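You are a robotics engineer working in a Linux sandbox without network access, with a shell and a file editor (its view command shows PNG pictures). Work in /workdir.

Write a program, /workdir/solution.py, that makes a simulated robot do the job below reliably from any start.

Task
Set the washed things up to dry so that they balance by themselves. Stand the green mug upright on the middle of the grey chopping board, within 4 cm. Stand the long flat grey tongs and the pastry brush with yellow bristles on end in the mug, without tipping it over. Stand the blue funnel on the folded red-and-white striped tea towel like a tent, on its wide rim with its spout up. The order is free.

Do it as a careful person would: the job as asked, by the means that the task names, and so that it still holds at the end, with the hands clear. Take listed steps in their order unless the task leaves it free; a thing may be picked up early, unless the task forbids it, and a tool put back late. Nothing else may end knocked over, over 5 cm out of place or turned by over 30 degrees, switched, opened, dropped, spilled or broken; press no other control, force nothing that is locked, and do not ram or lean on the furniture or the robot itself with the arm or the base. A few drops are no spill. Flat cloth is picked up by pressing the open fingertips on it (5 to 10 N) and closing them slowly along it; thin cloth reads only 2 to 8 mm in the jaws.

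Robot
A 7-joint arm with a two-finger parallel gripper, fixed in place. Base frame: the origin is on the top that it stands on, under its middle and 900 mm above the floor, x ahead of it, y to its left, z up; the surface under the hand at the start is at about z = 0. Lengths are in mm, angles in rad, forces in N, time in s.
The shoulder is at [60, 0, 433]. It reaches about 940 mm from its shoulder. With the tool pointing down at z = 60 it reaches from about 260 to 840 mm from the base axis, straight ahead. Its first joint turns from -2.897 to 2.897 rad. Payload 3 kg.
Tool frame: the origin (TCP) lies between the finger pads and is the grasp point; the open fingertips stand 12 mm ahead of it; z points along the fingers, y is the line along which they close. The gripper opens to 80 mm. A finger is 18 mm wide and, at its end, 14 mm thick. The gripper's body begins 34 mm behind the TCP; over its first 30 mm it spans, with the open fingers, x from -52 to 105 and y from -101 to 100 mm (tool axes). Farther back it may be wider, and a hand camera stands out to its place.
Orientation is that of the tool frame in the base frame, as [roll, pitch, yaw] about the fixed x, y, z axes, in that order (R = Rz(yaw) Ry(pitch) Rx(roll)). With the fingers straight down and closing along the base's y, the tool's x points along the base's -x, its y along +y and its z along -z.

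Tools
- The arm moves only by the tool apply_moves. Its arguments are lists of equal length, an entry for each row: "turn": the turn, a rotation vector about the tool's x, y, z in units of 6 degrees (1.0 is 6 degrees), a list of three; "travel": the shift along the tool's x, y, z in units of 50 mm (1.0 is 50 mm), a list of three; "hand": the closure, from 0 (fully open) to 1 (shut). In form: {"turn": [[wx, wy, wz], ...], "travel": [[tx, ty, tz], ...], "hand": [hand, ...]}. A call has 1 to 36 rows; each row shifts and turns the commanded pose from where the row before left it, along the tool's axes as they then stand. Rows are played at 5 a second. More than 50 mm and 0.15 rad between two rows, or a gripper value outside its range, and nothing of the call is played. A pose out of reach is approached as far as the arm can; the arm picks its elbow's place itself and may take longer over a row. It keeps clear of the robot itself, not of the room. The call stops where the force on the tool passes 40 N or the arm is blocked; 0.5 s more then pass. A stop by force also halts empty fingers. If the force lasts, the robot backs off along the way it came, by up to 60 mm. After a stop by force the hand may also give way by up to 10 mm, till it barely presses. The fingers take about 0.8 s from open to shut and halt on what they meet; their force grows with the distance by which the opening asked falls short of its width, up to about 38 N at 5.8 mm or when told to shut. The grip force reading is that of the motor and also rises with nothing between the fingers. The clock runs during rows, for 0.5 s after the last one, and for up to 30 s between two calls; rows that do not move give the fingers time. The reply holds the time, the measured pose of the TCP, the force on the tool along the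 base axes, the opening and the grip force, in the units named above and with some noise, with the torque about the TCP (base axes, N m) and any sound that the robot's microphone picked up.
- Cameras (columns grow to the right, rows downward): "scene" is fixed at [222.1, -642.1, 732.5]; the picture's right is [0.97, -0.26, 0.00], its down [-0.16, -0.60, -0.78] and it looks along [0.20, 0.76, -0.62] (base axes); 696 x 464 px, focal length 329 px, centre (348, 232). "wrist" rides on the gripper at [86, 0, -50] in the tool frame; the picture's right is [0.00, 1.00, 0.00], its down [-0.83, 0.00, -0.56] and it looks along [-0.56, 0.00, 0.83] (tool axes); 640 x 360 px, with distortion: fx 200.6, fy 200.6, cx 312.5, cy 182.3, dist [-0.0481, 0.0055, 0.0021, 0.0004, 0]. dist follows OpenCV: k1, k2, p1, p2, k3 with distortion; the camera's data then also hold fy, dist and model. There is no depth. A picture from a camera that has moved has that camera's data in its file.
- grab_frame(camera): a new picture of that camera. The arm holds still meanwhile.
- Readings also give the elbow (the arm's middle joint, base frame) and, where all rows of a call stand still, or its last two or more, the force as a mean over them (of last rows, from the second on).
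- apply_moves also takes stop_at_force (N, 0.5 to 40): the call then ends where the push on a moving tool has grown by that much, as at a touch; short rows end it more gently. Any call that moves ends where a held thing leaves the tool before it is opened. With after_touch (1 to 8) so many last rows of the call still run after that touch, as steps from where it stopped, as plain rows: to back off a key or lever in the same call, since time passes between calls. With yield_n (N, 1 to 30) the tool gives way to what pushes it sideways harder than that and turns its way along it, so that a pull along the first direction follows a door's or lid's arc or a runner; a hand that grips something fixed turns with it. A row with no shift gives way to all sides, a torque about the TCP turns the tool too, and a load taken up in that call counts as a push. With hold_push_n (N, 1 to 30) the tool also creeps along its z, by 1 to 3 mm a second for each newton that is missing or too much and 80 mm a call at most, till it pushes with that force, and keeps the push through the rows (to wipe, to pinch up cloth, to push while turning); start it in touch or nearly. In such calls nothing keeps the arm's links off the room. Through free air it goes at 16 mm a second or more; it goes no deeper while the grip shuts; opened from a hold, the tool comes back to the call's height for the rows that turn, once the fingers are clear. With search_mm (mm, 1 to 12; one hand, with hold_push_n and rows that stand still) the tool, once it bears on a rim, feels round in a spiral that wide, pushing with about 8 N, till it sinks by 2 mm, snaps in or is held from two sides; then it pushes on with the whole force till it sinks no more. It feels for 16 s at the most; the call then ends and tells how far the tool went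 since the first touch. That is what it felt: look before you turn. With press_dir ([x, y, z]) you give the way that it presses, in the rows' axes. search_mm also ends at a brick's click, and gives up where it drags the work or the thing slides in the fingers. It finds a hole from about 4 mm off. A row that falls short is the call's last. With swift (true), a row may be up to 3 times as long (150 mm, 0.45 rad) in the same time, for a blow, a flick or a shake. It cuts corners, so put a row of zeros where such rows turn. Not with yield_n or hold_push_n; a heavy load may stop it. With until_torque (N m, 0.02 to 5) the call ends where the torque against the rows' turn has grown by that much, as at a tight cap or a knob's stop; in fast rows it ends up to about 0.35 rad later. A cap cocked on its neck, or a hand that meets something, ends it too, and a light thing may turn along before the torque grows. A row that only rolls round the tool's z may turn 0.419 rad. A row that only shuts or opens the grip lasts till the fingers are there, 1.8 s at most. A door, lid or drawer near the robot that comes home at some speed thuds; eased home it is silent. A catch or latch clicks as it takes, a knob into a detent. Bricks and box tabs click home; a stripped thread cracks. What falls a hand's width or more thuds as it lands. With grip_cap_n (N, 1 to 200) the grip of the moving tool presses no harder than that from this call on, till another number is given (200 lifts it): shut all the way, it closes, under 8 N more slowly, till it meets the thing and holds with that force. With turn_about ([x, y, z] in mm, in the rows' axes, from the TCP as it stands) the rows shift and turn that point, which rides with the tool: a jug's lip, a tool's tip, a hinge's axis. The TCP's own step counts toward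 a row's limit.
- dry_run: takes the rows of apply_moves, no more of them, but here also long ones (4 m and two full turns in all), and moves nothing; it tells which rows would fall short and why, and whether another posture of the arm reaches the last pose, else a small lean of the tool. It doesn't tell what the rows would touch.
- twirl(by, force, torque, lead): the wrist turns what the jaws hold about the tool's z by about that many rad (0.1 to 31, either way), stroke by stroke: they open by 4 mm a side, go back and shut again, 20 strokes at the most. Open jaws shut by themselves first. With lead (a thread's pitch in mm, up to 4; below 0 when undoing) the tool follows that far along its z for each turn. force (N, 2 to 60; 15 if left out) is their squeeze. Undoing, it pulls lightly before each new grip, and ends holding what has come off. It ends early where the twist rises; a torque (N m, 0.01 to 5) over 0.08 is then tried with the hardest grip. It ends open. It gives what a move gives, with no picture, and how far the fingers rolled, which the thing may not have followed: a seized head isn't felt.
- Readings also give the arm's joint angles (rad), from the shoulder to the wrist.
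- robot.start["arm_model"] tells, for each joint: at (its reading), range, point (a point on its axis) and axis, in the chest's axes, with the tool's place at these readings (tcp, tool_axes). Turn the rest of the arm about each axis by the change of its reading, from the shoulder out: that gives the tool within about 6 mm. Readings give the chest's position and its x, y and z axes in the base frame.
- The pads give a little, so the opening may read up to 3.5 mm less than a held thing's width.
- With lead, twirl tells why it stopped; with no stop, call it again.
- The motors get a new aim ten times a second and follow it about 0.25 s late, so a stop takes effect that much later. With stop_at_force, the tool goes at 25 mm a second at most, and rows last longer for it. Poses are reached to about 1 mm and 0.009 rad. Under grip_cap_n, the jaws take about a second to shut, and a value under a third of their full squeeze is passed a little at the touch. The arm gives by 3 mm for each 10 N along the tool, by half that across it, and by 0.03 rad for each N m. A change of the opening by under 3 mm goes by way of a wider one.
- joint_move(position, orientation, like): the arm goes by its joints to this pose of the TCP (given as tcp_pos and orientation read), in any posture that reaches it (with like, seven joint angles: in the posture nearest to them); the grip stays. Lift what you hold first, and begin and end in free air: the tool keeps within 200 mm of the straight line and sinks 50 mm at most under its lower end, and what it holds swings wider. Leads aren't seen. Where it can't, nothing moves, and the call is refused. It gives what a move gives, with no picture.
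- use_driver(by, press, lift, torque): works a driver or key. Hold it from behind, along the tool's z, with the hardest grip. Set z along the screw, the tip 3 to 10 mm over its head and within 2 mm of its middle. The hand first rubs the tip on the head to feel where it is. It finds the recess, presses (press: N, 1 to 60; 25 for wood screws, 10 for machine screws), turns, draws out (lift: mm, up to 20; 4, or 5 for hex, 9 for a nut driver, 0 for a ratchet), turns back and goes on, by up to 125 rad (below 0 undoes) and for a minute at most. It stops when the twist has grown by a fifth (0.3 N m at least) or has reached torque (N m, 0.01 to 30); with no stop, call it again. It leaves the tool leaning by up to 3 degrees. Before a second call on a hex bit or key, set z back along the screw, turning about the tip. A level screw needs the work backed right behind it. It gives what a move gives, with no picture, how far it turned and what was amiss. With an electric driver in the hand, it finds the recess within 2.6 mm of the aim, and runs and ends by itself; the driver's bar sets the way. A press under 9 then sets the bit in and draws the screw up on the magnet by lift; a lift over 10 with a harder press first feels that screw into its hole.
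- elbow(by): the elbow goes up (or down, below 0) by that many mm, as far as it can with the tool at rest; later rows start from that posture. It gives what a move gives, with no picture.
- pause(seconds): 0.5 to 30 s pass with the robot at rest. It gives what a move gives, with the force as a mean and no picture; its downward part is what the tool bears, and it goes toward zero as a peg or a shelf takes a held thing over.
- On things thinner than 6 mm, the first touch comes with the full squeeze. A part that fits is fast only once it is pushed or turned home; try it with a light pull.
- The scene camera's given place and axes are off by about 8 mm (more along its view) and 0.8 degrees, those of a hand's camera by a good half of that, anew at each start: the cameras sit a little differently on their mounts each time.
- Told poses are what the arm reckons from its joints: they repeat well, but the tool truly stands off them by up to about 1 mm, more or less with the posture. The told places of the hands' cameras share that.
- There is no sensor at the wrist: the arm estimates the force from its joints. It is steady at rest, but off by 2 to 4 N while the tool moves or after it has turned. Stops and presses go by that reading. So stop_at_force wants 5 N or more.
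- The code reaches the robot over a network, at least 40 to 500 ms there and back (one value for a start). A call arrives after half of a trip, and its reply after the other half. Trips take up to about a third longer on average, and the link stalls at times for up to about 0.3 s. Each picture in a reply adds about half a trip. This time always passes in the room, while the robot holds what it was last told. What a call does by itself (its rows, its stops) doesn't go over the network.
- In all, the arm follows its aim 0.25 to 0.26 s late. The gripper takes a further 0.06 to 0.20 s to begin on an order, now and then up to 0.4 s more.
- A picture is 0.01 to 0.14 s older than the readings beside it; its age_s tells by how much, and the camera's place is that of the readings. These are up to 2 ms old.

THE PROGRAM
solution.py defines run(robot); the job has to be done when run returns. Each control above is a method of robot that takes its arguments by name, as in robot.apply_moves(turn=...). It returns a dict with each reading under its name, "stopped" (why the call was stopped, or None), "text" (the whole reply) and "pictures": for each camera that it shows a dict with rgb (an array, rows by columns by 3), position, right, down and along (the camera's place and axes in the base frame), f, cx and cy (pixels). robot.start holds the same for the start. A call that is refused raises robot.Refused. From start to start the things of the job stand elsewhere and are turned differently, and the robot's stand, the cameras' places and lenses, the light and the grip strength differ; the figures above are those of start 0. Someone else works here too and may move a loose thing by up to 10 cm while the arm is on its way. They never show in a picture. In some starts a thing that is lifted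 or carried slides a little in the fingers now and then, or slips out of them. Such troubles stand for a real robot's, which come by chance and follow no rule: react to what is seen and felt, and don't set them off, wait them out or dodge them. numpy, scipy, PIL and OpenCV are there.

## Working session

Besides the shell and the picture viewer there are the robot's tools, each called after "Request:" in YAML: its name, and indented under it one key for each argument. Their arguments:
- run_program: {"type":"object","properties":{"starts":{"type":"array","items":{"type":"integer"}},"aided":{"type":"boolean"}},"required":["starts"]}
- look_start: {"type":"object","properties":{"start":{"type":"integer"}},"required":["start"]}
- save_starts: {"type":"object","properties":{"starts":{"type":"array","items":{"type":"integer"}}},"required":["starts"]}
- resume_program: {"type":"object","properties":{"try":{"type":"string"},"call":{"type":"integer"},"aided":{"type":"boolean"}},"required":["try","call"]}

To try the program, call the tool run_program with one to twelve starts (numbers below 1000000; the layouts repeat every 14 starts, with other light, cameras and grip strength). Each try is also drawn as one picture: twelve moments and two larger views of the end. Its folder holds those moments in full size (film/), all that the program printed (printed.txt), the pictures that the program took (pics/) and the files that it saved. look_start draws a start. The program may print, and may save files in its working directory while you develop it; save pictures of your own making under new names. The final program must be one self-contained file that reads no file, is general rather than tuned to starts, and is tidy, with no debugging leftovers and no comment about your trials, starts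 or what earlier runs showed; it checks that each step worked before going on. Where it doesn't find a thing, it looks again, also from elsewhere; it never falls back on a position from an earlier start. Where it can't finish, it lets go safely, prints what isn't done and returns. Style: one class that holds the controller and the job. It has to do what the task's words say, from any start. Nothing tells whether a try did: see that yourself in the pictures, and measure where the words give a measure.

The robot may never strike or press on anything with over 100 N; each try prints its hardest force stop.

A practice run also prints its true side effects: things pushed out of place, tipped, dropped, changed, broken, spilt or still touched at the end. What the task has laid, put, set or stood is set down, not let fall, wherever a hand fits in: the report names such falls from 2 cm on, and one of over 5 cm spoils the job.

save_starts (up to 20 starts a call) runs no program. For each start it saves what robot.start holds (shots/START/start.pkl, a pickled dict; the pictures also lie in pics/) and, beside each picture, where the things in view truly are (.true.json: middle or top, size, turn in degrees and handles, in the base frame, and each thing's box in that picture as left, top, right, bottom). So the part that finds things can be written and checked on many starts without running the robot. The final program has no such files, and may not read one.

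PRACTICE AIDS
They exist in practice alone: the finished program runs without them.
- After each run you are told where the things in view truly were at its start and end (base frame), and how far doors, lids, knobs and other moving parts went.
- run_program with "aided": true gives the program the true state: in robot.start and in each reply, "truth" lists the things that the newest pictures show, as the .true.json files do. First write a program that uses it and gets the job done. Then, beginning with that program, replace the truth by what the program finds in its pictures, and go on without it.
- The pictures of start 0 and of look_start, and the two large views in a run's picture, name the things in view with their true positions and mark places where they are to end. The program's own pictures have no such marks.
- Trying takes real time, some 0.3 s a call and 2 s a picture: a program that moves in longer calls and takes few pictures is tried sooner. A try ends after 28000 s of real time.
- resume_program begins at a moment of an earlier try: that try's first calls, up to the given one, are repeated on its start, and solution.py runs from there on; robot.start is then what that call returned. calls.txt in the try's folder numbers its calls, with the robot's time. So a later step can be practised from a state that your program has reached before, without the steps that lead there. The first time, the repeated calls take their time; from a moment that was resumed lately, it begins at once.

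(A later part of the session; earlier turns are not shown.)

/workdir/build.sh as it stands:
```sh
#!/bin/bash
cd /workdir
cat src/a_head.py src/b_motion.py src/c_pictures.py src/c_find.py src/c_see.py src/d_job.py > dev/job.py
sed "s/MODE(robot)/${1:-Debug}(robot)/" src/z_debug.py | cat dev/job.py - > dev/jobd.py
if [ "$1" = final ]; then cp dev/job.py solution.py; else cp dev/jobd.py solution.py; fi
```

Request:
run_program:
  starts: [1008,1009,1010,1011,1012,1013,1014,1015,1016,1017,1018,1019]
  aided: false

```text
start 1008: the program ran to its end; ended at 291 s after 142 calls; force stops 0; side effects: none; picture: runs/013_start1008/film.png
truly, at the start (base frame, mm): mug middle [826.0, 97.0, 48.0], turned 165.0 degrees; grey chopping board top [554.0, 192.0, 8.0], turned 179.0 degrees; grey tongs middle [716.0, 367.0, 7.0], turned -15.0 degrees; mug top [843.0, 92.0, 7.0], turned 165.0 degrees; yellow pastry brush middle [275.0, 285.0, 5.0], turned 135.0 degrees; funnel middle [256.0, -77.0, 63.0], turned 90.0 degrees; folded tea towel middle [500.0, -230.0, 8.0], turned 180.0 degrees; grey chopping board middle [554.0, 192.0, 4.0], turned 179.0 degrees; sprung leg of the tongs middle [713.0, 368.0, 13.0], turned to -0.0 degrees (shut 0.0, open 9.0)
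truly, at the end (base frame, mm): mug middle [546.0, 191.0, 56.0], turned -173.0 degrees; grey chopping board top [554.0, 192.0, 8.0], turned 179.0 degrees; grey tongs middle [524.0, 232.0, 143.0], turned -44.0 degrees; mug top [563.0, 193.0, 15.0], turned -173.0 degrees; yellow pastry brush middle [532.0, 206.0, 111.0], turned 138.0 degrees; funnel middle [496.0, -221.0, 79.0], turned 114.0 degrees; folded tea towel middle [500.0, -230.0, 8.0], turned -180.0 degrees; lid middle [600.0, -550.0, 282.0], turned -180.0 degrees; lid middle [470.0, -550.0, 95.0], turned 180.0 degrees; lemon middle [360.0, -353.0, 28.0]; lemon middle [299.0, -320.0, 28.0]; garlic bulb middle [380.0, -450.0, 26.0], turned -180.0 degrees; balsamic bottle middle [600.0, -550.0, 144.0], turned -180.0 degrees; spice jar middle [470.0, -550.0, 50.0], turned 180.0 degrees
truly, parts that move: sprung leg of the tongs turns from 0 (shut) to 9 (open) degrees: -0 at the start, -0 to 4.1 on the way, 4.1 at the end; head of the pepper mill turns from 0 (shut) to 360 (open) degrees: 0 at the start, 0 to 0 on the way, 0 at the end
Trying again: the fingers didn't get round the tongs.
Everything is set up to dry.

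start 1009: the program ran to its end; ended at 234 s after 123 calls; force stops 0; side effects: none; picture: runs/013_start1009/film.png
truly, at the start (base frame, mm): mug middle [680.0, 275.0, 48.0], turned -141.0 degrees; grey chopping board top [570.0, 40.0, 8.0], turned 180.0 degrees; grey tongs middle [614.0, 393.0, 7.0], turned 6.0 degrees; mug top [694.0, 286.0, 7.0], turned -141.0 degrees; yellow pastry brush middle [307.0, 411.0, 5.0], turned 77.0 degrees; funnel middle [297.0, 14.0, 63.0], turned -145.0 degrees; folded tea towel middle [550.0, -180.0, 8.0], turned 180.0 degrees; sprung leg of the tongs middle [611.0, 393.0, 13.0], turned to -0.0 degrees (shut 0.0, open 9.0)
truly, at the end (base frame, mm): mug middle [564.0, 34.0, 56.0], turned -140.0 degrees; grey chopping board top [570.0, 40.0, 8.0], turned 180.0 degrees; grey tongs middle [555.0, 95.0, 143.0], turned -65.0 degrees; mug top [578.0, 45.0, 15.0], turned -140.0 degrees; yellow pastry brush middle [552.0, 66.0, 111.0], turned 118.0 degrees; funnel middle [540.0, -182.0, 79.0], turned -172.0 degrees; folded tea towel middle [550.0, -180.0, 8.0], turned 180.0 degrees; lid middle [520.0, -500.0, 95.0], turned 180.0 degrees; lemon middle [410.0, -303.0, 28.0]; balsamic bottle middle [650.0, -500.0, 144.0], turned 180.0 degrees; garlic bulb middle [430.0, -400.0, 26.0], turned 180.0 degrees; lemon middle [349.0, -271.0, 28.0]; spice jar middle [520.0, -500.0, 50.0], turned 180.0 degrees
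truly, parts that move: sprung leg of the tongs turns from 0 (shut) to 9 (open) degrees: -0 at the start, -0 to 3.3 on the way, 2.9 at the end; head of the pepper mill turns from 0 (shut) to 360 (open) degrees: 0 at the start, 0 to 0 on the way, 0 at the end; right double base unit door turns from 0 (shut) to 108 (open) degrees: 0 at the start, 0 to 0 on the way, 0 at the end; second drawer slides from 0 (shut) to 495 (open) mm: 0 at the start, 0 to 0 on the way, 0 at the end
Everything is set up to dry.

start 1010: the program ran to its end; ended at 316 s after 163 calls; force stops 0; side effects: none; picture: runs/013_start1010/film.png
truly, at the start (base frame, mm): mug middle [583.0, 205.0, 48.0], turned -92.0 degrees; grey chopping board top [587.0, -57.0, 8.0], turned 3.0 degrees; grey tongs middle [834.0, 350.0, 7.0], turned 37.0 degrees; mug top [584.0, 223.0, 7.0], turned -92.0 degrees; yellow pastry brush middle [358.0, 169.0, 5.0], turned 138.0 degrees; funnel middle [275.0, -20.0, 63.0], turned 149.0 degrees; folded tea towel middle [550.0, -280.0, 8.0], turned 180.0 degrees; grey chopping board middle [587.0, -57.0, 4.0], turned 3.0 degrees
truly, at the end (base frame, mm): mug middle [586.0, -67.0, 56.0], turned -114.0 degrees; grey chopping board top [587.0, -57.0, 8.0], turned 3.0 degrees; grey tongs middle [554.0, -13.0, 144.0], turned -43.0 degrees; mug top [593.0, -51.0, 15.0], turned -114.0 degrees; yellow pastry brush middle [561.0, -41.0, 111.0], turned 141.0 degrees; funnel middle [540.0, -279.0, 79.0], turned 171.0 degrees; folded tea towel middle [550.0, -280.0, 8.0], turned 180.0 degrees; lid middle [650.0, -600.0, 282.0], turned -180.0 degrees; lemon middle [410.0, -403.0, 28.0]; lid middle [520.0, -600.0, 95.0], turned 180.0 degrees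; lemon middle [349.0, -370.0, 28.0]; garlic bulb middle [430.0, -500.0, 26.0], turned -180.0 degrees; balsamic bottle middle [650.0, -600.0, 144.0], turned -180.0 degrees; spice jar middle [520.0, -600.0, 50.0], turned 180.0 degrees; sprung leg of the tongs middle [563.0, -19.0, 154.0], turned to 3.6 degrees (shut 0.0, open 9.0)
truly, parts that move: sprung leg of the tongs turns from 0 (shut) to 9 (open) degrees: -0 at the start, -0 to 4.1 on the way, 3.6 at the end; top drawer slides from 0 (shut) to 495 (open) mm: 0 at the start, 0 to 0 on the way, 0 at the end; second drawer slides from 0 (shut) to 495 (open) mm: 0 at the start, 0 to 0 on the way, 0 at the end; head of the pepper mill turns from 0 (shut) to 360 (open) degrees: 0 at the start, 0 to 0 on the way, 0 at the end; right double base unit door turns from 0 (shut) to 108 (open) degrees: 0 at the start, 0 to 0 on the way, 0 at the end
Trying again: the brush left the fingers.
Trying again: the brush left the fingers.
Everything is set up to dry.

start 1011: the program ran to its end; ended at 487 s after 217 calls; force stops 0; side effects: none; picture: runs/013_start1011/film.png
truly, at the start (base frame, mm): mug middle [673.0, 280.0, 48.0], turned 89.0 degrees; grey chopping board top [570.0, 40.0, 8.0], turned 180.0 degrees; grey tongs middle [431.0, 429.0, 7.0], turned -167.0 degrees; mug top [673.0, 262.0, 7.0], turned 89.0 degrees; yellow pastry brush middle [356.0, 282.0, 5.0], turned -170.0 degrees; funnel middle [298.0, -26.0, 63.0], turned 62.0 degrees; folded tea towel middle [550.0, -180.0, 8.0], turned 180.0 degrees; sprung leg of the tongs middle [434.0, 429.0, 13.0], turned to -0.0 degrees (shut 0.0, open 9.0)
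truly, at the end (base frame, mm): mug middle [572.0, 48.0, 56.0], turned 65.0 degrees; grey tongs middle [541.0, -18.0, 144.0], turned 62.0 degrees; mug top [565.0, 31.0, 15.0], turned 65.0 degrees; yellow pastry brush middle [563.0, 22.0, 120.0], turned -64.0 degrees; funnel middle [557.0, -176.0, 79.0], turned 17.0 degrees; folded tea towel middle [550.0, -180.0, 8.0], turned 180.0 degrees; lid middle [650.0, -500.0, 282.0], turned 180.0 degrees; lid middle [520.0, -500.0, 95.0], turned 180.0 degrees; lemon middle [410.0, -303.0, 28.0]; balsamic bottle middle [650.0, -500.0, 144.0], turned 180.0 degrees; garlic bulb middle [430.0, -400.0, 26.0], turned 180.0 degrees; sprung leg of the tongs middle [543.0, -14.0, 151.0], turned to 0.6 degrees (shut 0.0, open 9.0); lemon middle [349.0, -271.0, 28.0]; spice jar middle [520.0, -500.0, 50.0], turned 180.0 degrees
truly, parts that move: sprung leg of the tongs turns from 0 (shut) to 9 (open) degrees: -0 at the start, -0 to 3.8 on the way, 0.6 at the end; induction plate heat dial turns from 210 (shut) to 0 (open) degrees: 210 at the start, 210 to 210 on the way, 210 at the end; head of the pepper mill turns from 0 (shut) to 360 (open) degrees: 0 at the start, 0 to 0 on the way, 0 at the end
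Trying again: the funnel isn't where it was seen.
Trying again: the tongs left the fingers.
Trying again: the tongs left the fingers.
Trying again: the brush left the fingers.
Trying again: the brush left the fingers.
Everything is set up to dry.

start 1012: the program ran to its end; ended at 261 s after 125 calls; force stops 0; side effects: none; picture: runs/013_start1012/film.png
truly, at the start (base frame, mm): mug middle [736.0, -263.0, 48.0], turned 174.0 degrees; grey chopping board top [431.0, -375.0, 8.0], turned 135.0 degrees; grey tongs middle [547.0, -79.0, 7.0], turned 136.0 degrees; mug top [754.0, -264.0, 7.0], turned 174.0 degrees; yellow pastry brush middle [415.0, 145.0, 5.0], turned 56.0 degrees; funnel middle [209.0, -137.0, 63.0], turned 55.0 degrees; folded tea towel middle [262.0, -516.0, 8.0], turned 135.0 degrees; sprung leg of the tongs middle [549.0, -82.0, 13.0], turned to -0.0 degrees (shut 0.0, open 9.0); grey chopping board middle [431.0, -375.0, 4.0], turned 135.0 degrees
truly, at the end (base frame, mm): mug middle [424.0, -371.0, 56.0], turned 155.0 degrees; grey chopping board top [431.0, -375.0, 8.0], turned 135.0 degrees; grey tongs middle [472.0, -334.0, 143.0], turned -123.0 degrees; mug top [440.0, -378.0, 15.0], turned 155.0 degrees; yellow pastry brush middle [447.0, -346.0, 111.0], turned 60.0 degrees; funnel middle [266.0, -504.0, 79.0], turned 56.0 degrees; folded tea towel middle [262.0, -516.0, 8.0], turned 135.0 degrees; lid middle [14.0, -721.0, 95.0], turned 135.0 degrees; lemon middle [76.0, -504.0, 28.0]; lemon middle [56.0, -438.0, 28.0]; balsamic bottle middle [106.0, -813.0, 144.0], turned 135.0 degrees; garlic bulb middle [21.0, -587.0, 26.0], turned 135.0 degrees; spice jar middle [14.0, -721.0, 50.0],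 turned 135.0 degrees
truly, parts that move: sprung leg of the tongs turns from 0 (shut) to 9 (open) degrees: -0 at the start, -0 to 3.7 on the way, 1.8 at the end; top drawer slides from 0 (shut) to 495 (open) mm: 0 at the start, 0 to 0 on the way, 0 at the end; induction plate heat dial turns from 210 (shut) to 0 (open) degrees: 210 at the start, 210 to 210 on the way, 210 at the end; head of the pepper mill turns from 0 (shut) to 360 (open) degrees: 0 at the start, 0 to 0 on the way, 0 at the end
Everything is set up to dry.

start 1013: the program ran to its end; ended at 267 s after 125 calls; force stops 0; side effects: none; picture: runs/013_start1013/film.png
truly, at the start (base frame, mm): mug middle [725.0, 368.0, 48.0], turned 148.0 degrees; grey chopping board top [673.0, 98.0, 8.0], turned 87.0 degrees; grey tongs middle [453.0, 472.0, 7.0], turned 23.0 degrees; mug top [740.0, 359.0, 7.0], turned 148.0 degrees; yellow pastry brush middle [454.0, 220.0, 5.0], turned 108.0 degrees; funnel middle [342.0, -35.0, 63.0], turned 178.0 degrees; folded tea towel middle [550.0, -180.0, 8.0], turned 180.0 degrees; sprung leg of the tongs middle [449.0, 471.0, 13.0], turned to -0.0 degrees (shut 0.0, open 9.0); grey chopping board middle [673.0, 98.0, 4.0], turned 87.0 degrees
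truly, at the end (base frame, mm): mug middle [667.0, 106.0, 56.0], turned 128.0 degrees; grey chopping board top [673.0, 98.0, 8.0], turned 87.0 degrees; grey tongs middle [681.0, 37.0, 144.0], turned 91.0 degrees; mug top [678.0, 92.0, 15.0], turned 128.0 degrees; yellow pastry brush middle [674.0, 71.0, 118.0], turned -58.0 degrees; funnel middle [539.0, -180.0, 79.0], turned 178.0 degrees; folded tea towel middle [550.0, -180.0, 8.0], turned 180.0 degrees; lid middle [520.0, -500.0, 95.0], turned 180.0 degrees; lemon middle [410.0, -303.0, 28.0]; balsamic bottle middle [650.0, -500.0, 144.0], turned 180.0 degrees; garlic bulb middle [430.0, -400.0, 26.0], turned 180.0 degrees; lemon middle [349.0, -271.0, 28.0]; spice jar middle [520.0, -500.0, 50.0], turned 180.0 degrees
truly, parts that move: sprung leg of the tongs turns from 0 (shut) to 9 (open) degrees: -0 at the start, -0 to 3.8 on the way, 0 at the end; induction plate heat dial turns from 210 (shut) to 0 (open) degrees: 210 at the start, 210 to 210 on the way, 210 at the end; head of the pepper mill turns from 0 (shut) to 360 (open) degrees: 0 at the start, 0 to 0 on the way, 0 at the end
Everything is set up to dry.

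start 1014: the program ran to its end; ended at 345 s after 146 calls; force stops 0; side effects: none; picture: runs/013_start1014/film.png
truly, at the start (base frame, mm): mug middle [740.0, 367.0, 48.0], turned 55.0 degrees; grey chopping board top [570.0, 90.0, 8.0], turned 180.0 degrees; grey tongs middle [501.0, 490.0, 7.0], turned 24.0 degrees; mug top [730.0, 353.0, 7.0], turned 55.0 degrees; yellow pastry brush middle [249.0, 296.0, 5.0], turned 173.0 degrees; funnel middle [310.0, 124.0, 63.0], turned -71.0 degrees; folded tea towel middle [550.0, -130.0, 8.0], turned 180.0 degrees; sprung leg of the tongs middle [497.0, 489.0, 13.0], turned to -0.0 degrees (shut 0.0, open 9.0)
truly, at the end (base frame, mm): mug middle [576.0, 95.0, 56.0], turned 32.0 degrees; grey tongs middle [508.0, 75.0, 144.0], turned 14.0 degrees; mug top [561.0, 86.0, 15.0], turned 32.0 degrees; yellow pastry brush middle [534.0, 66.0, 111.0], turned -164.0 degrees; funnel middle [539.0, -130.0, 79.0], turned 177.0 degrees; folded tea towel middle [550.0, -130.0, 8.0], turned 180.0 degrees; lid middle [520.0, -450.0, 95.0], turned 180.0 degrees; balsamic bottle middle [650.0, -450.0, 144.0], turned 180.0 degrees; lemon middle [410.0, -253.0, 28.0]; garlic bulb middle [430.0, -350.0, 26.0], turned 180.0 degrees; lemon middle [349.0, -221.0, 28.0]; spice jar middle [520.0, -450.0, 50.0], turned 180.0 degrees; sprung leg of the tongs middle [516.0, 77.0, 153.0], turned to 2.4 degrees (shut 0.0, open 9.0); steel bowl of chopped herbs middle [769.0, -141.0, 35.0], turned 180.0 degrees
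truly, parts that move: sprung leg of the tongs turns from 0 (shut) to 9 (open) degrees: -0 at the start, -0 to 4.4 on the way, 2.4 at the end; head of the pepper mill turns from 0 (shut) to 360 (open) degrees: 0 at the start, 0 to 0 on the way, 0 at the end
Everything is set up to dry.

start 1015: the program ran to its end; ended at 298 s after 169 calls; force stops 0; side effects: none; picture: runs/013_start1015/film.png
truly, at the start (base frame, mm): mug middle [638.0, 284.0, 48.0], turned -127.0 degrees; grey chopping board top [596.0, 57.0, 8.0], turned 179.0 degrees; grey tongs middle [500.0, 436.0, 7.0], turned 4.0 degrees; mug top [649.0, 298.0, 7.0], turned -127.0 degrees; yellow pastry brush middle [180.0, 306.0, 5.0], turned -144.0 degrees; funnel middle [314.0, -68.0, 63.0], turned 91.0 degrees; folded tea towel middle [550.0, -180.0, 8.0], turned 180.0 degrees; lemon middle [410.0, -303.0, 28.0]; lemon middle [349.0, -271.0, 28.0]; garlic bulb middle [430.0, -400.0, 26.0], turned 180.0 degrees; grey chopping board middle [596.0, 57.0, 4.0], turned 179.0 degrees; steel bowl of chopped herbs middle [769.0, -191.0, 35.0], turned 180.0 degrees; lid middle [520.0, -500.0, 95.0], turned 180.0 degrees; spice jar middle [520.0, -500.0, 50.0], turned 180.0 degrees; balsamic bottle middle [650.0, -500.0, 144.0], turned 180.0 degrees
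truly, at the end (base frame, mm): mug middle [589.0, 51.0, 56.0], turned -149.0 degrees; grey chopping board top [596.0, 57.0, 8.0], turned 179.0 degrees; grey tongs middle [581.0, 109.0, 144.0], turned -64.0 degrees; mug top [604.0, 60.0, 15.0], turned -149.0 degrees; yellow pastry brush middle [579.0, 82.0, 112.0], turned 117.0 degrees; funnel middle [545.0, -171.0, 79.0], turned 114.0 degrees; folded tea towel middle [550.0, -180.0, 8.0], turned 180.0 degrees; lid middle [650.0, -500.0, 282.0], turned 180.0 degrees; lid middle [520.0, -500.0, 95.0], turned 180.0 degrees; lemon middle [410.0, -303.0, 28.0]; balsamic bottle middle [650.0, -500.0, 144.0], turned 180.0 degrees; garlic bulb middle [430.0, -400.0, 26.0], turned 180.0 degrees; lemon middle [349.0, -271.0, 28.0]; spice jar middle [520.0, -500.0, 50.0], turned 180.0 degrees
truly, parts that move: sprung leg of the tongs turns from 0 (shut) to 9 (open) degrees: -0 at the start, -0 to 3.5 on the way, 3.4 at the end; head of the pepper mill turns from 0 (shut) to 360 (open) degrees: 0 at the start, 0 to 0 on the way, 0 at the end
Trying again: the fingers didn't close on the tongs.
Everything is set up to dry.

start 1016: the program ran to its end; ended at 271 s after 144 calls; force stops 0; side effects: none; picture: runs/013_start1016/film.png
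truly, at the start (base frame, mm): mug middle [589.0, 329.0, 48.0], turned 38.0 degrees; grey chopping board top [618.0, 108.0, 8.0], turned 1.0 degrees; grey tongs middle [233.0, 463.0, 7.0], turned 151.0 degrees; yellow pastry brush middle [334.0, 226.0, 5.0], turned -32.0 degrees; funnel middle [335.0, -72.0, 63.0], turned -1.0 degrees; folded tea towel middle [550.0, -180.0, 8.0], turned 180.0 degrees; grey chopping board middle [618.0, 108.0, 4.0], turned 1.0 degrees; sprung leg of the tongs middle [236.0, 461.0, 13.0], turned to -0.0 degrees (shut 0.0, open 9.0)
truly, at the end (base frame, mm): mug middle [628.0, 109.0, 56.0], turned 15.0 degrees; grey chopping board top [618.0, 108.0, 8.0], turned 1.0 degrees; grey tongs middle [574.0, 65.0, 144.0], turned 45.0 degrees; mug top [610.0, 105.0, 15.0], turned 15.0 degrees; yellow pastry brush middle [616.0, 100.0, 120.0], turned -65.0 degrees; funnel middle [557.0, -178.0, 79.0], turned 21.0 degrees; folded tea towel middle [550.0, -180.0, 8.0], turned 180.0 degrees; lid middle [650.0, -500.0, 282.0], turned 180.0 degrees; lid middle [520.0, -500.0, 95.0], turned 180.0 degrees; lemon middle [410.0, -303.0, 28.0]; balsamic bottle middle [650.0, -500.0, 144.0], turned 180.0 degrees; garlic bulb middle [430.0, -400.0, 26.0], turned 180.0 degrees; lemon middle [349.0, -271.0, 28.0]; spice jar middle [520.0, -500.0, 50.0], turned 180.0 degrees; sprung leg of the tongs middle [581.0, 69.0, 153.0], turned to 2.2 degrees (shut 0.0, open 9.0)
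truly, parts that move: sprung leg of the tongs turns from 0 (shut) to 9 (open) degrees: -0 at the start, -0 to 3.7 on the way, 2.2 at the end; top drawer slides from 0 (shut) to 495 (open) mm: 0 at the start, 0 to 0 on the way, 0 at the end; head of the pepper mill turns from 0 (shut) to 360 (open) degrees: 0 at the start, 0 to 0 on the way, 0 at the end; second drawer slides from 0 (shut) to 495 (open) mm: 0 at the start, 0 to 0 on the way, 0 at the end
Trying again: the fingers didn't get round the tongs.
Everything is set up to dry.

start 1017: the program ran to its end; ended at 315 s after 146 calls; force stops 0; side effects: none; picture: runs/013_start1017/film.png
truly, at the start (base frame, mm): mug middle [649.0, 215.0, 48.0], turned 86.0 degrees; grey chopping board top [520.0, -110.0, 8.0], turned 180.0 degrees; grey tongs middle [750.0, 336.0, 7.0], turned 3.0 degrees; mug top [648.0, 197.0, 7.0], turned 86.0 degrees; yellow pastry brush middle [415.0, 75.0, 5.0], turned -160.0 degrees; funnel middle [275.0, -93.0, 63.0], turned 78.0 degrees; folded tea towel middle [500.0, -330.0, 8.0], turned 180.0 degrees; lemon middle [360.0, -453.0, 28.0]; lemon middle [299.0, -421.0, 28.0]; lid middle [600.0, -650.0, 282.0], turned 180.0 degrees; garlic bulb middle [380.0, -550.0, 26.0], turned 180.0 degrees; lid middle [470.0, -650.0, 95.0], turned 180.0 degrees; spice jar middle [470.0, -650.0, 50.0], turned 180.0 degrees; balsamic bottle middle [600.0, -650.0, 144.0], turned 180.0 degrees; grey chopping board middle [520.0, -110.0, 4.0], turned 180.0 degrees; steel bowl of chopped herbs middle [719.0, -341.0, 35.0], turned 180.0 degrees
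truly, at the end (base frame, mm): mug middle [528.0, -108.0, 56.0], turned 19.0 degrees; grey tongs middle [466.0, -84.0, 143.0], turned -33.0 degrees; yellow pastry brush middle [504.0, -108.0, 121.0], turned 94.0 degrees; funnel middle [507.0, -325.0, 79.0], turned 33.0 degrees; folded tea towel middle [500.0, -330.0, 8.0], turned 180.0 degrees; lid middle [600.0, -650.0, 282.0], turned 180.0 degrees; lemon middle [360.0, -453.0, 28.0]; lemon middle [299.0, -421.0, 28.0]; lid middle [470.0, -650.0, 95.0], turned 180.0 degrees; garlic bulb middle [380.0, -550.0, 26.0], turned 180.0 degrees; balsamic bottle middle [600.0, -650.0, 144.0], turned 180.0 degrees; spice jar middle [470.0, -650.0, 50.0], turned 180.0 degrees; sprung leg of the tongs middle [471.0, -86.0, 151.0], turned to 1.1 degrees (shut 0.0, open 9.0)
truly, parts that move: sprung leg of the tongs turns from 0 (shut) to 9 (open) degrees: -0 at the start, -0 to 4.4 on the way, 1.1 at the end; head of the pepper mill turns from 0 (shut) to 360 (open) degrees: 0 at the start, 0 to 0 on the way, 0 at the end
Everything is set up to dry.

start 1018: the program ran to its end; ended at 279 s after 125 calls; force stops 0; side effects: none; picture: runs/013_start1018/film.png
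truly, at the start (base frame, mm): mug middle [523.0, 285.0, 48.0], turned -176.0 degrees; grey chopping board top [570.0, 90.0, 8.0], turned -180.0 degrees; grey tongs middle [601.0, 535.0, 7.0], turned -171.0 degrees; yellow pastry brush middle [478.0, 400.0, 5.0], turned 3.0 degrees; funnel middle [327.0, 155.0, 63.0], turned -73.0 degrees; folded tea towel middle [550.0, -130.0, 8.0], turned 180.0 degrees
truly, at the end (base frame, mm): mug middle [560.0, 93.0, 56.0], turned 161.0 degrees; grey chopping board top [570.0, 90.0, 8.0], turned 180.0 degrees; grey tongs middle [566.0, 34.0, 144.0], turned 77.0 degrees; mug top [577.0, 87.0, 15.0], turned 161.0 degrees; yellow pastry brush middle [567.0, 69.0, 118.0], turned -78.0 degrees; funnel middle [539.0, -131.0, 79.0], turned 175.0 degrees; folded tea towel middle [550.0, -130.0, 8.0], turned 180.0 degrees; lid middle [650.0, -450.0, 282.0], turned -180.0 degrees; lid middle [520.0, -450.0, 95.0], turned 180.0 degrees; lemon middle [410.0, -253.0, 28.0]; balsamic bottle middle [650.0, -450.0, 144.0], turned -180.0 degrees; garlic bulb middle [430.0, -350.0, 26.0], turned -180.0 degrees; lemon middle [349.0, -220.0, 28.0]; sprung leg of the tongs middle [567.0, 37.0, 150.0], turned to 0.0 degrees (shut 0.0, open 9.0); spice jar middle [520.0, -450.0, 50.0], turned 180.0 degrees; steel bowl of chopped herbs middle [769.0, -140.0, 35.0], turned 180.0 degrees
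truly, parts that move: sprung leg of the tongs turns from 0 (shut) to 9 (open) degrees: -0 at the start, -0 to 9 on the way, 0 at the end; right double base unit door turns from 0 (shut) to 108 (open) degrees: 0 at the start, 0 to 0 on the way, 0 at the end
Everything is set up to dry.

start 1019: the program ran to its end; ended at 488 s after 271 calls; force stops 0; side effects: none; picture: runs/013_start1019/film.png
truly, at the start (base frame, mm): mug middle [820.0, 368.0, 48.0], turned -152.0 degrees; grey chopping board top [570.0, 40.0, 8.0], turned 180.0 degrees; grey tongs middle [525.0, 375.0, 7.0], turned 98.0 degrees; mug top [836.0, 377.0, 7.0], turned -152.0 degrees; yellow pastry brush middle [248.0, 280.0, 5.0], turned 83.0 degrees; funnel middle [334.0, -59.0, 63.0], turned 95.0 degrees; folded tea towel middle [550.0, -180.0, 8.0], turned 180.0 degrees; grey chopping board middle [570.0, 40.0, 4.0], turned 180.0 degrees; lemon middle [349.0, -271.0, 28.0]; lemon middle [410.0, -303.0, 28.0]; steel bowl of chopped herbs middle [769.0, -191.0, 35.0], turned 180.0 degrees
truly, at the end (base frame, mm): mug middle [566.0, 36.0, 56.0], turned -84.0 degrees; grey chopping board top [570.0, 40.0, 8.0], turned 180.0 degrees; grey tongs middle [519.0, 84.0, 143.0], turned -32.0 degrees; mug top [564.0, 53.0, 15.0], turned -84.0 degrees; yellow pastry brush middle [555.0, 60.0, 120.0], turned 101.0 degrees; funnel middle [548.0, -171.0, 79.0], turned 97.0 degrees; folded tea towel middle [550.0, -180.0, 8.0], turned 180.0 degrees; lid middle [650.0, -500.0, 282.0], turned 180.0 degrees; lid middle [520.0, -500.0, 95.0], turned 180.0 degrees; lemon middle [410.0, -303.0, 28.0]; balsamic bottle middle [650.0, -500.0, 144.0], turned 180.0 degrees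; garlic bulb middle [430.0, -400.0, 26.0], turned 180.0 degrees; lemon middle [349.0, -271.0, 28.0]; spice jar middle [520.0, -500.0, 50.0], turned 180.0 degrees; sprung leg of the tongs middle [522.0, 82.0, 150.0], turned to 0.2 degrees (shut 0.0, open 9.0)
truly, parts that move: sprung leg of the tongs turns from 0 (shut) to 9 (open) degrees: -0 at the start, -0 to 3.7 on the way, 0.2 at the end; head of the pepper mill turns from 0 (shut) to 360 (open) degrees: 0 at the start, 0 to 0 on the way, 0 at the end
Trying again: the brush left the fingers.
Trying again: the brush left the fingers.
Trying again: the brush left the fingers.
Trying again: the brush left the fingers.
Trying again: the brush left the fingers.
Trying again: the brush left the fingers.
Trying again: the brush left the fingers.
Everything is set up to dry.
```

```bash
cd /workdir && sed -n 85,175p runs/013_start1019/calls.txt | cut -c1-200; ls runs/013_start1019/pics | grep png | tr '\n' ' '; cat dev/mont.py
```

```text
85 151.4 s grab_frame
86 154.8 s apply_moves
87 154.9 s grab_frame
88 156.6 s apply_moves
89 158.4 s apply_moves
90 159.9 s apply_moves
91 161.3 s apply_moves
92 163.4 s apply_moves
93 166.4 s apply_moves
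94 166.5 s grab_frame
95 168.2 s apply_moves
96 168.2 s grab_frame
97 170.7 s apply_moves
98 170.7 s grab_frame
99 182.3 s apply_moves
100 182.3 s grab_frame
101 184.2 s apply_moves
102 184.2 s grab_frame
103 185.9 s apply_moves
104 186.0 s grab_frame
105 188.7 s grab_frame
106 191.4 s apply_moves
107 191.5 s grab_frame
108 193.2 s apply_moves
109 195.0 s apply_moves
110 196.3 s apply_moves
111 197.7 s apply_moves
112 199.7 s apply_moves
113 202.6 s apply_moves
114 202.6 s grab_frame
115 204.3 s apply_moves
116 204.4 s grab_frame
117 206.2 s apply_moves
118 206.2 s grab_frame
119 217.1 s apply_moves
120 217.2 s grab_frame
121 218.8 s apply_moves
122 218.9 s grab_frame
123 220.8 s apply_moves
124 220.8 s grab_frame
125 223.3 s grab_frame
126 226.2 s apply_moves
127 226.3 s grab_frame
128 228.0 s apply_moves
129 229.8 s apply_moves
130 231.3 s apply_moves
131 232.7 s apply_moves
132 234.4 s apply_moves
133 234.5 s grab_frame
134 237.3 s apply_moves
135 240.0 s apply_moves
136 240.0 s grab_frame
137 241.9 s apply_moves
138 242.0 s grab_frame
139 243.8 s apply_moves
140 243.9 s grab_frame
141 253.6 s apply_moves
142 253.6 s grab_frame
143 255.3 s apply_moves
144 255.4 s grab_frame
145 257.1 s apply_moves
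146 257.1 s grab_frame
147 260.1 s grab_frame
148 262.8 s apply_moves
149 262.9 s grab_frame
150 264.6 s apply_moves
151 266.2 s apply_moves
152 267.6 s apply_moves
153 268.9 s apply_moves
154 270.6 s apply_moves
155 270.7 s grab_frame
156 274.4 s apply_moves
157 276.2 s apply_moves
158 281.3 s joint_move
159 282.9 s apply_moves
160 282.9 s grab_frame
161 284.6 s apply_moves
162 284.6 s grab_frame
163 286.5 s apply_moves
164 286.5 s grab_frame
165 295.4 s apply_moves
166 295.5 s grab_frame
167 297.1 s apply_moves
168 297.2 s grab_frame
169 298.8 s apply_moves
170 298.9 s grab_frame
171 304.9 s apply_moves
172 305.0 s grab_frame
173 306.9 s apply_moves
174 308.5 s apply_moves
175 309.8 s apply_moves
000_scene.png 000_wrist.png 003_wrist.png 006_wrist.png 008_wrist.png 011_wrist.png 013_wrist.png 016_wrist.png 023_wrist.png 026_wrist.png 029_wrist.png 037_wrist.png 039_wrist.png 041_wrist.png 044_wrist.png 051_wrist.png 054_wrist.png 057_wrist.png 065_wrist.png 067_wrist.png 069_wrist.png 070_scene.png 072_wrist.png 080_wrist.png 082_wrist.png 083_scene.png 088_wrist.png 089_scene.png 096_wrist.png 098_wrist.png 100_wrist.png 101_scene.png 103_wrist.png 111_wrist.png 113_wrist.png 116_wrist.png 119_wrist.png 121_wrist.png 123_wrist.png 124_scene.png 126_wrist.png 134_wrist.png 136_wrist.png 138_wrist.png 141_wrist.png 143_wrist.png 145_wrist.png 146_scene.png 148_wrist.png 154_wrist.png 158_wrist.png 160_wrist.png 162_wrist.png 165_wrist.png 167_wrist.png 169_wrist.png 170_scene.png 172_wrist.png 178_wrist.png 184_wrist.png 186_wrist.png 188_wrist.png 191_wrist.png 193_wrist.png 195_wrist.png 197_wrist.png 205_wrist.png 207_wrist.png 209_wrist.png 212_wrist.png 214_wrist.png 216_wrist.png 218_wrist.png 225_wrist.png 228_wrist.png 230_wrist.png 232_wrist.png 235_wrist.png 237_wrist.png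 239_wrist.png 240_scene.png 242_wrist.png 249_wrist.png 251_wrist.png 254_wrist.png 256_wrist.png 258_wrist.png 260_wrist.png 261_scene.png 263_wrist.png 269_wrist.png 271_wrist.png 272_scene.png 276_wrist.png 277_scene.png 283_wrist.png 287_wrist.png 289_wrist.png 292_wrist.png 294_wrist.png 296_wrist.png 298_wrist.png 300_wrist.png 302_wrist.png import sys,pickle,cv2,numpy as np
def load(f):
    if f.endswith('pkl'): return np.ascontiguousarray(pickle.load(open(f,'rb'))['rgb'][...,::-1])
    return cv2.imread(f)
def mont(ims,cols,out):
    h=max(i.shape[0] for i in ims); w=max(i.shape[1] for i in ims)
    rows=(len(ims)+cols-1)//cols
    M=np.zeros((rows*h,cols*w,3),np.uint8)
    for k,i in enumerate(ims): M[k//cols*h:k//cols*h+i.shape[0],k%cols*w:k%cols*w+i.shape[1]]=i
    cv2.imwrite(out,M)
if __name__=='__main__':
    mont([load(f) for f in sys.argv[2:]],int(sys.argv[1]),'/workdir/pics/v.png')
```

View /workdir/runs/013_start1019/film.png

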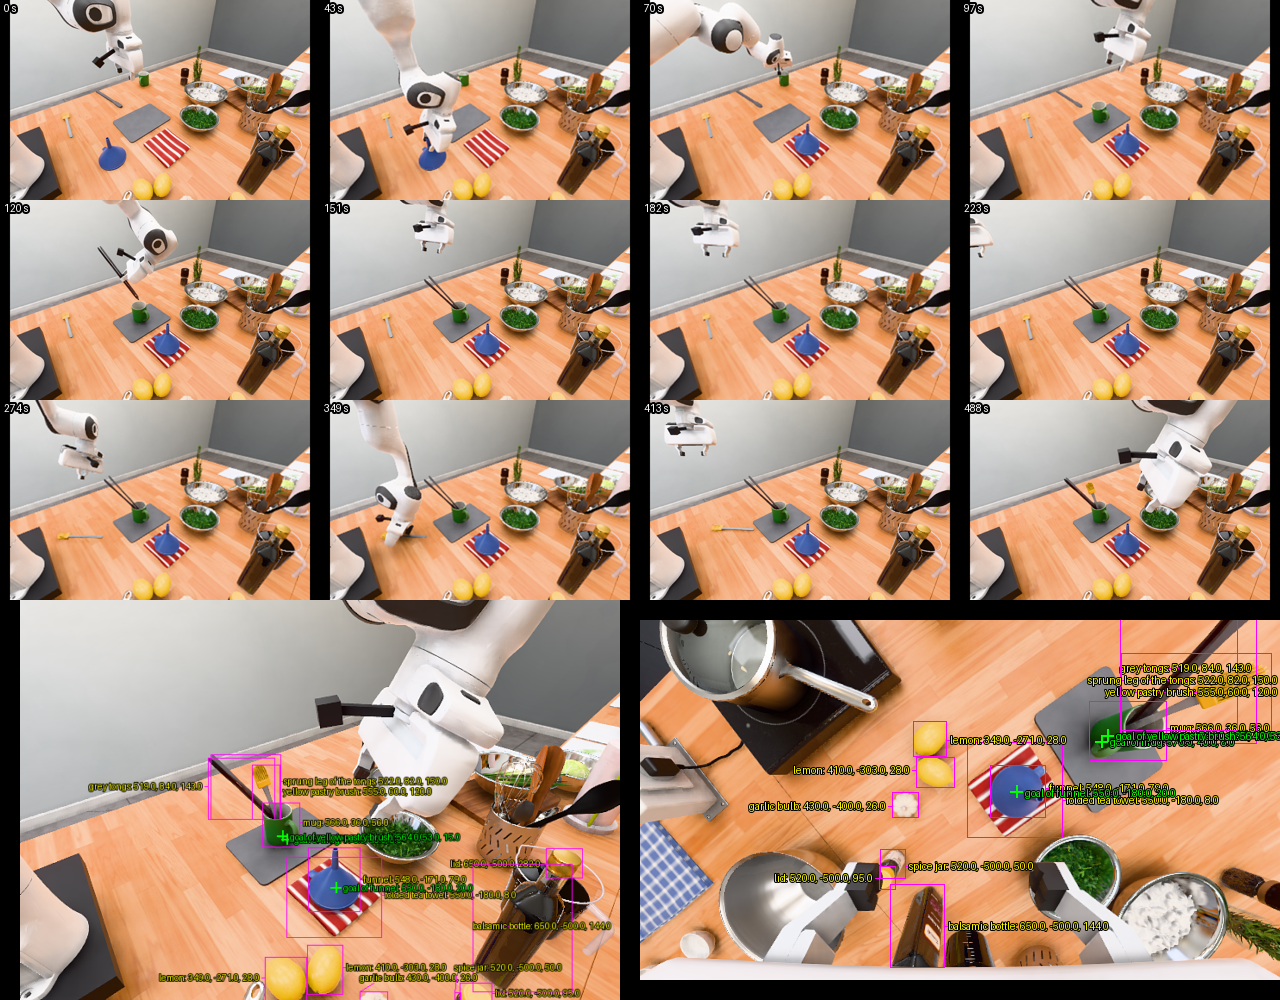

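```bash
cd /workdir && cp solution.py dev/final_v1.py && ./build.sh Debug && P=runs/013_start1019/pics && python dev/mont.py 3 $P/103_wrist.png $P/126_wrist.png $P/148_wrist.png $P/154_wrist.png $P/172_wrist.png $P/178_wrist.png $P/197_wrist.png $P/218_wrist.png $P/225_wrist.png $P/242_wrist.png $P/263_wrist.png $P/269_wrist.png
```

```text
(no output)
```

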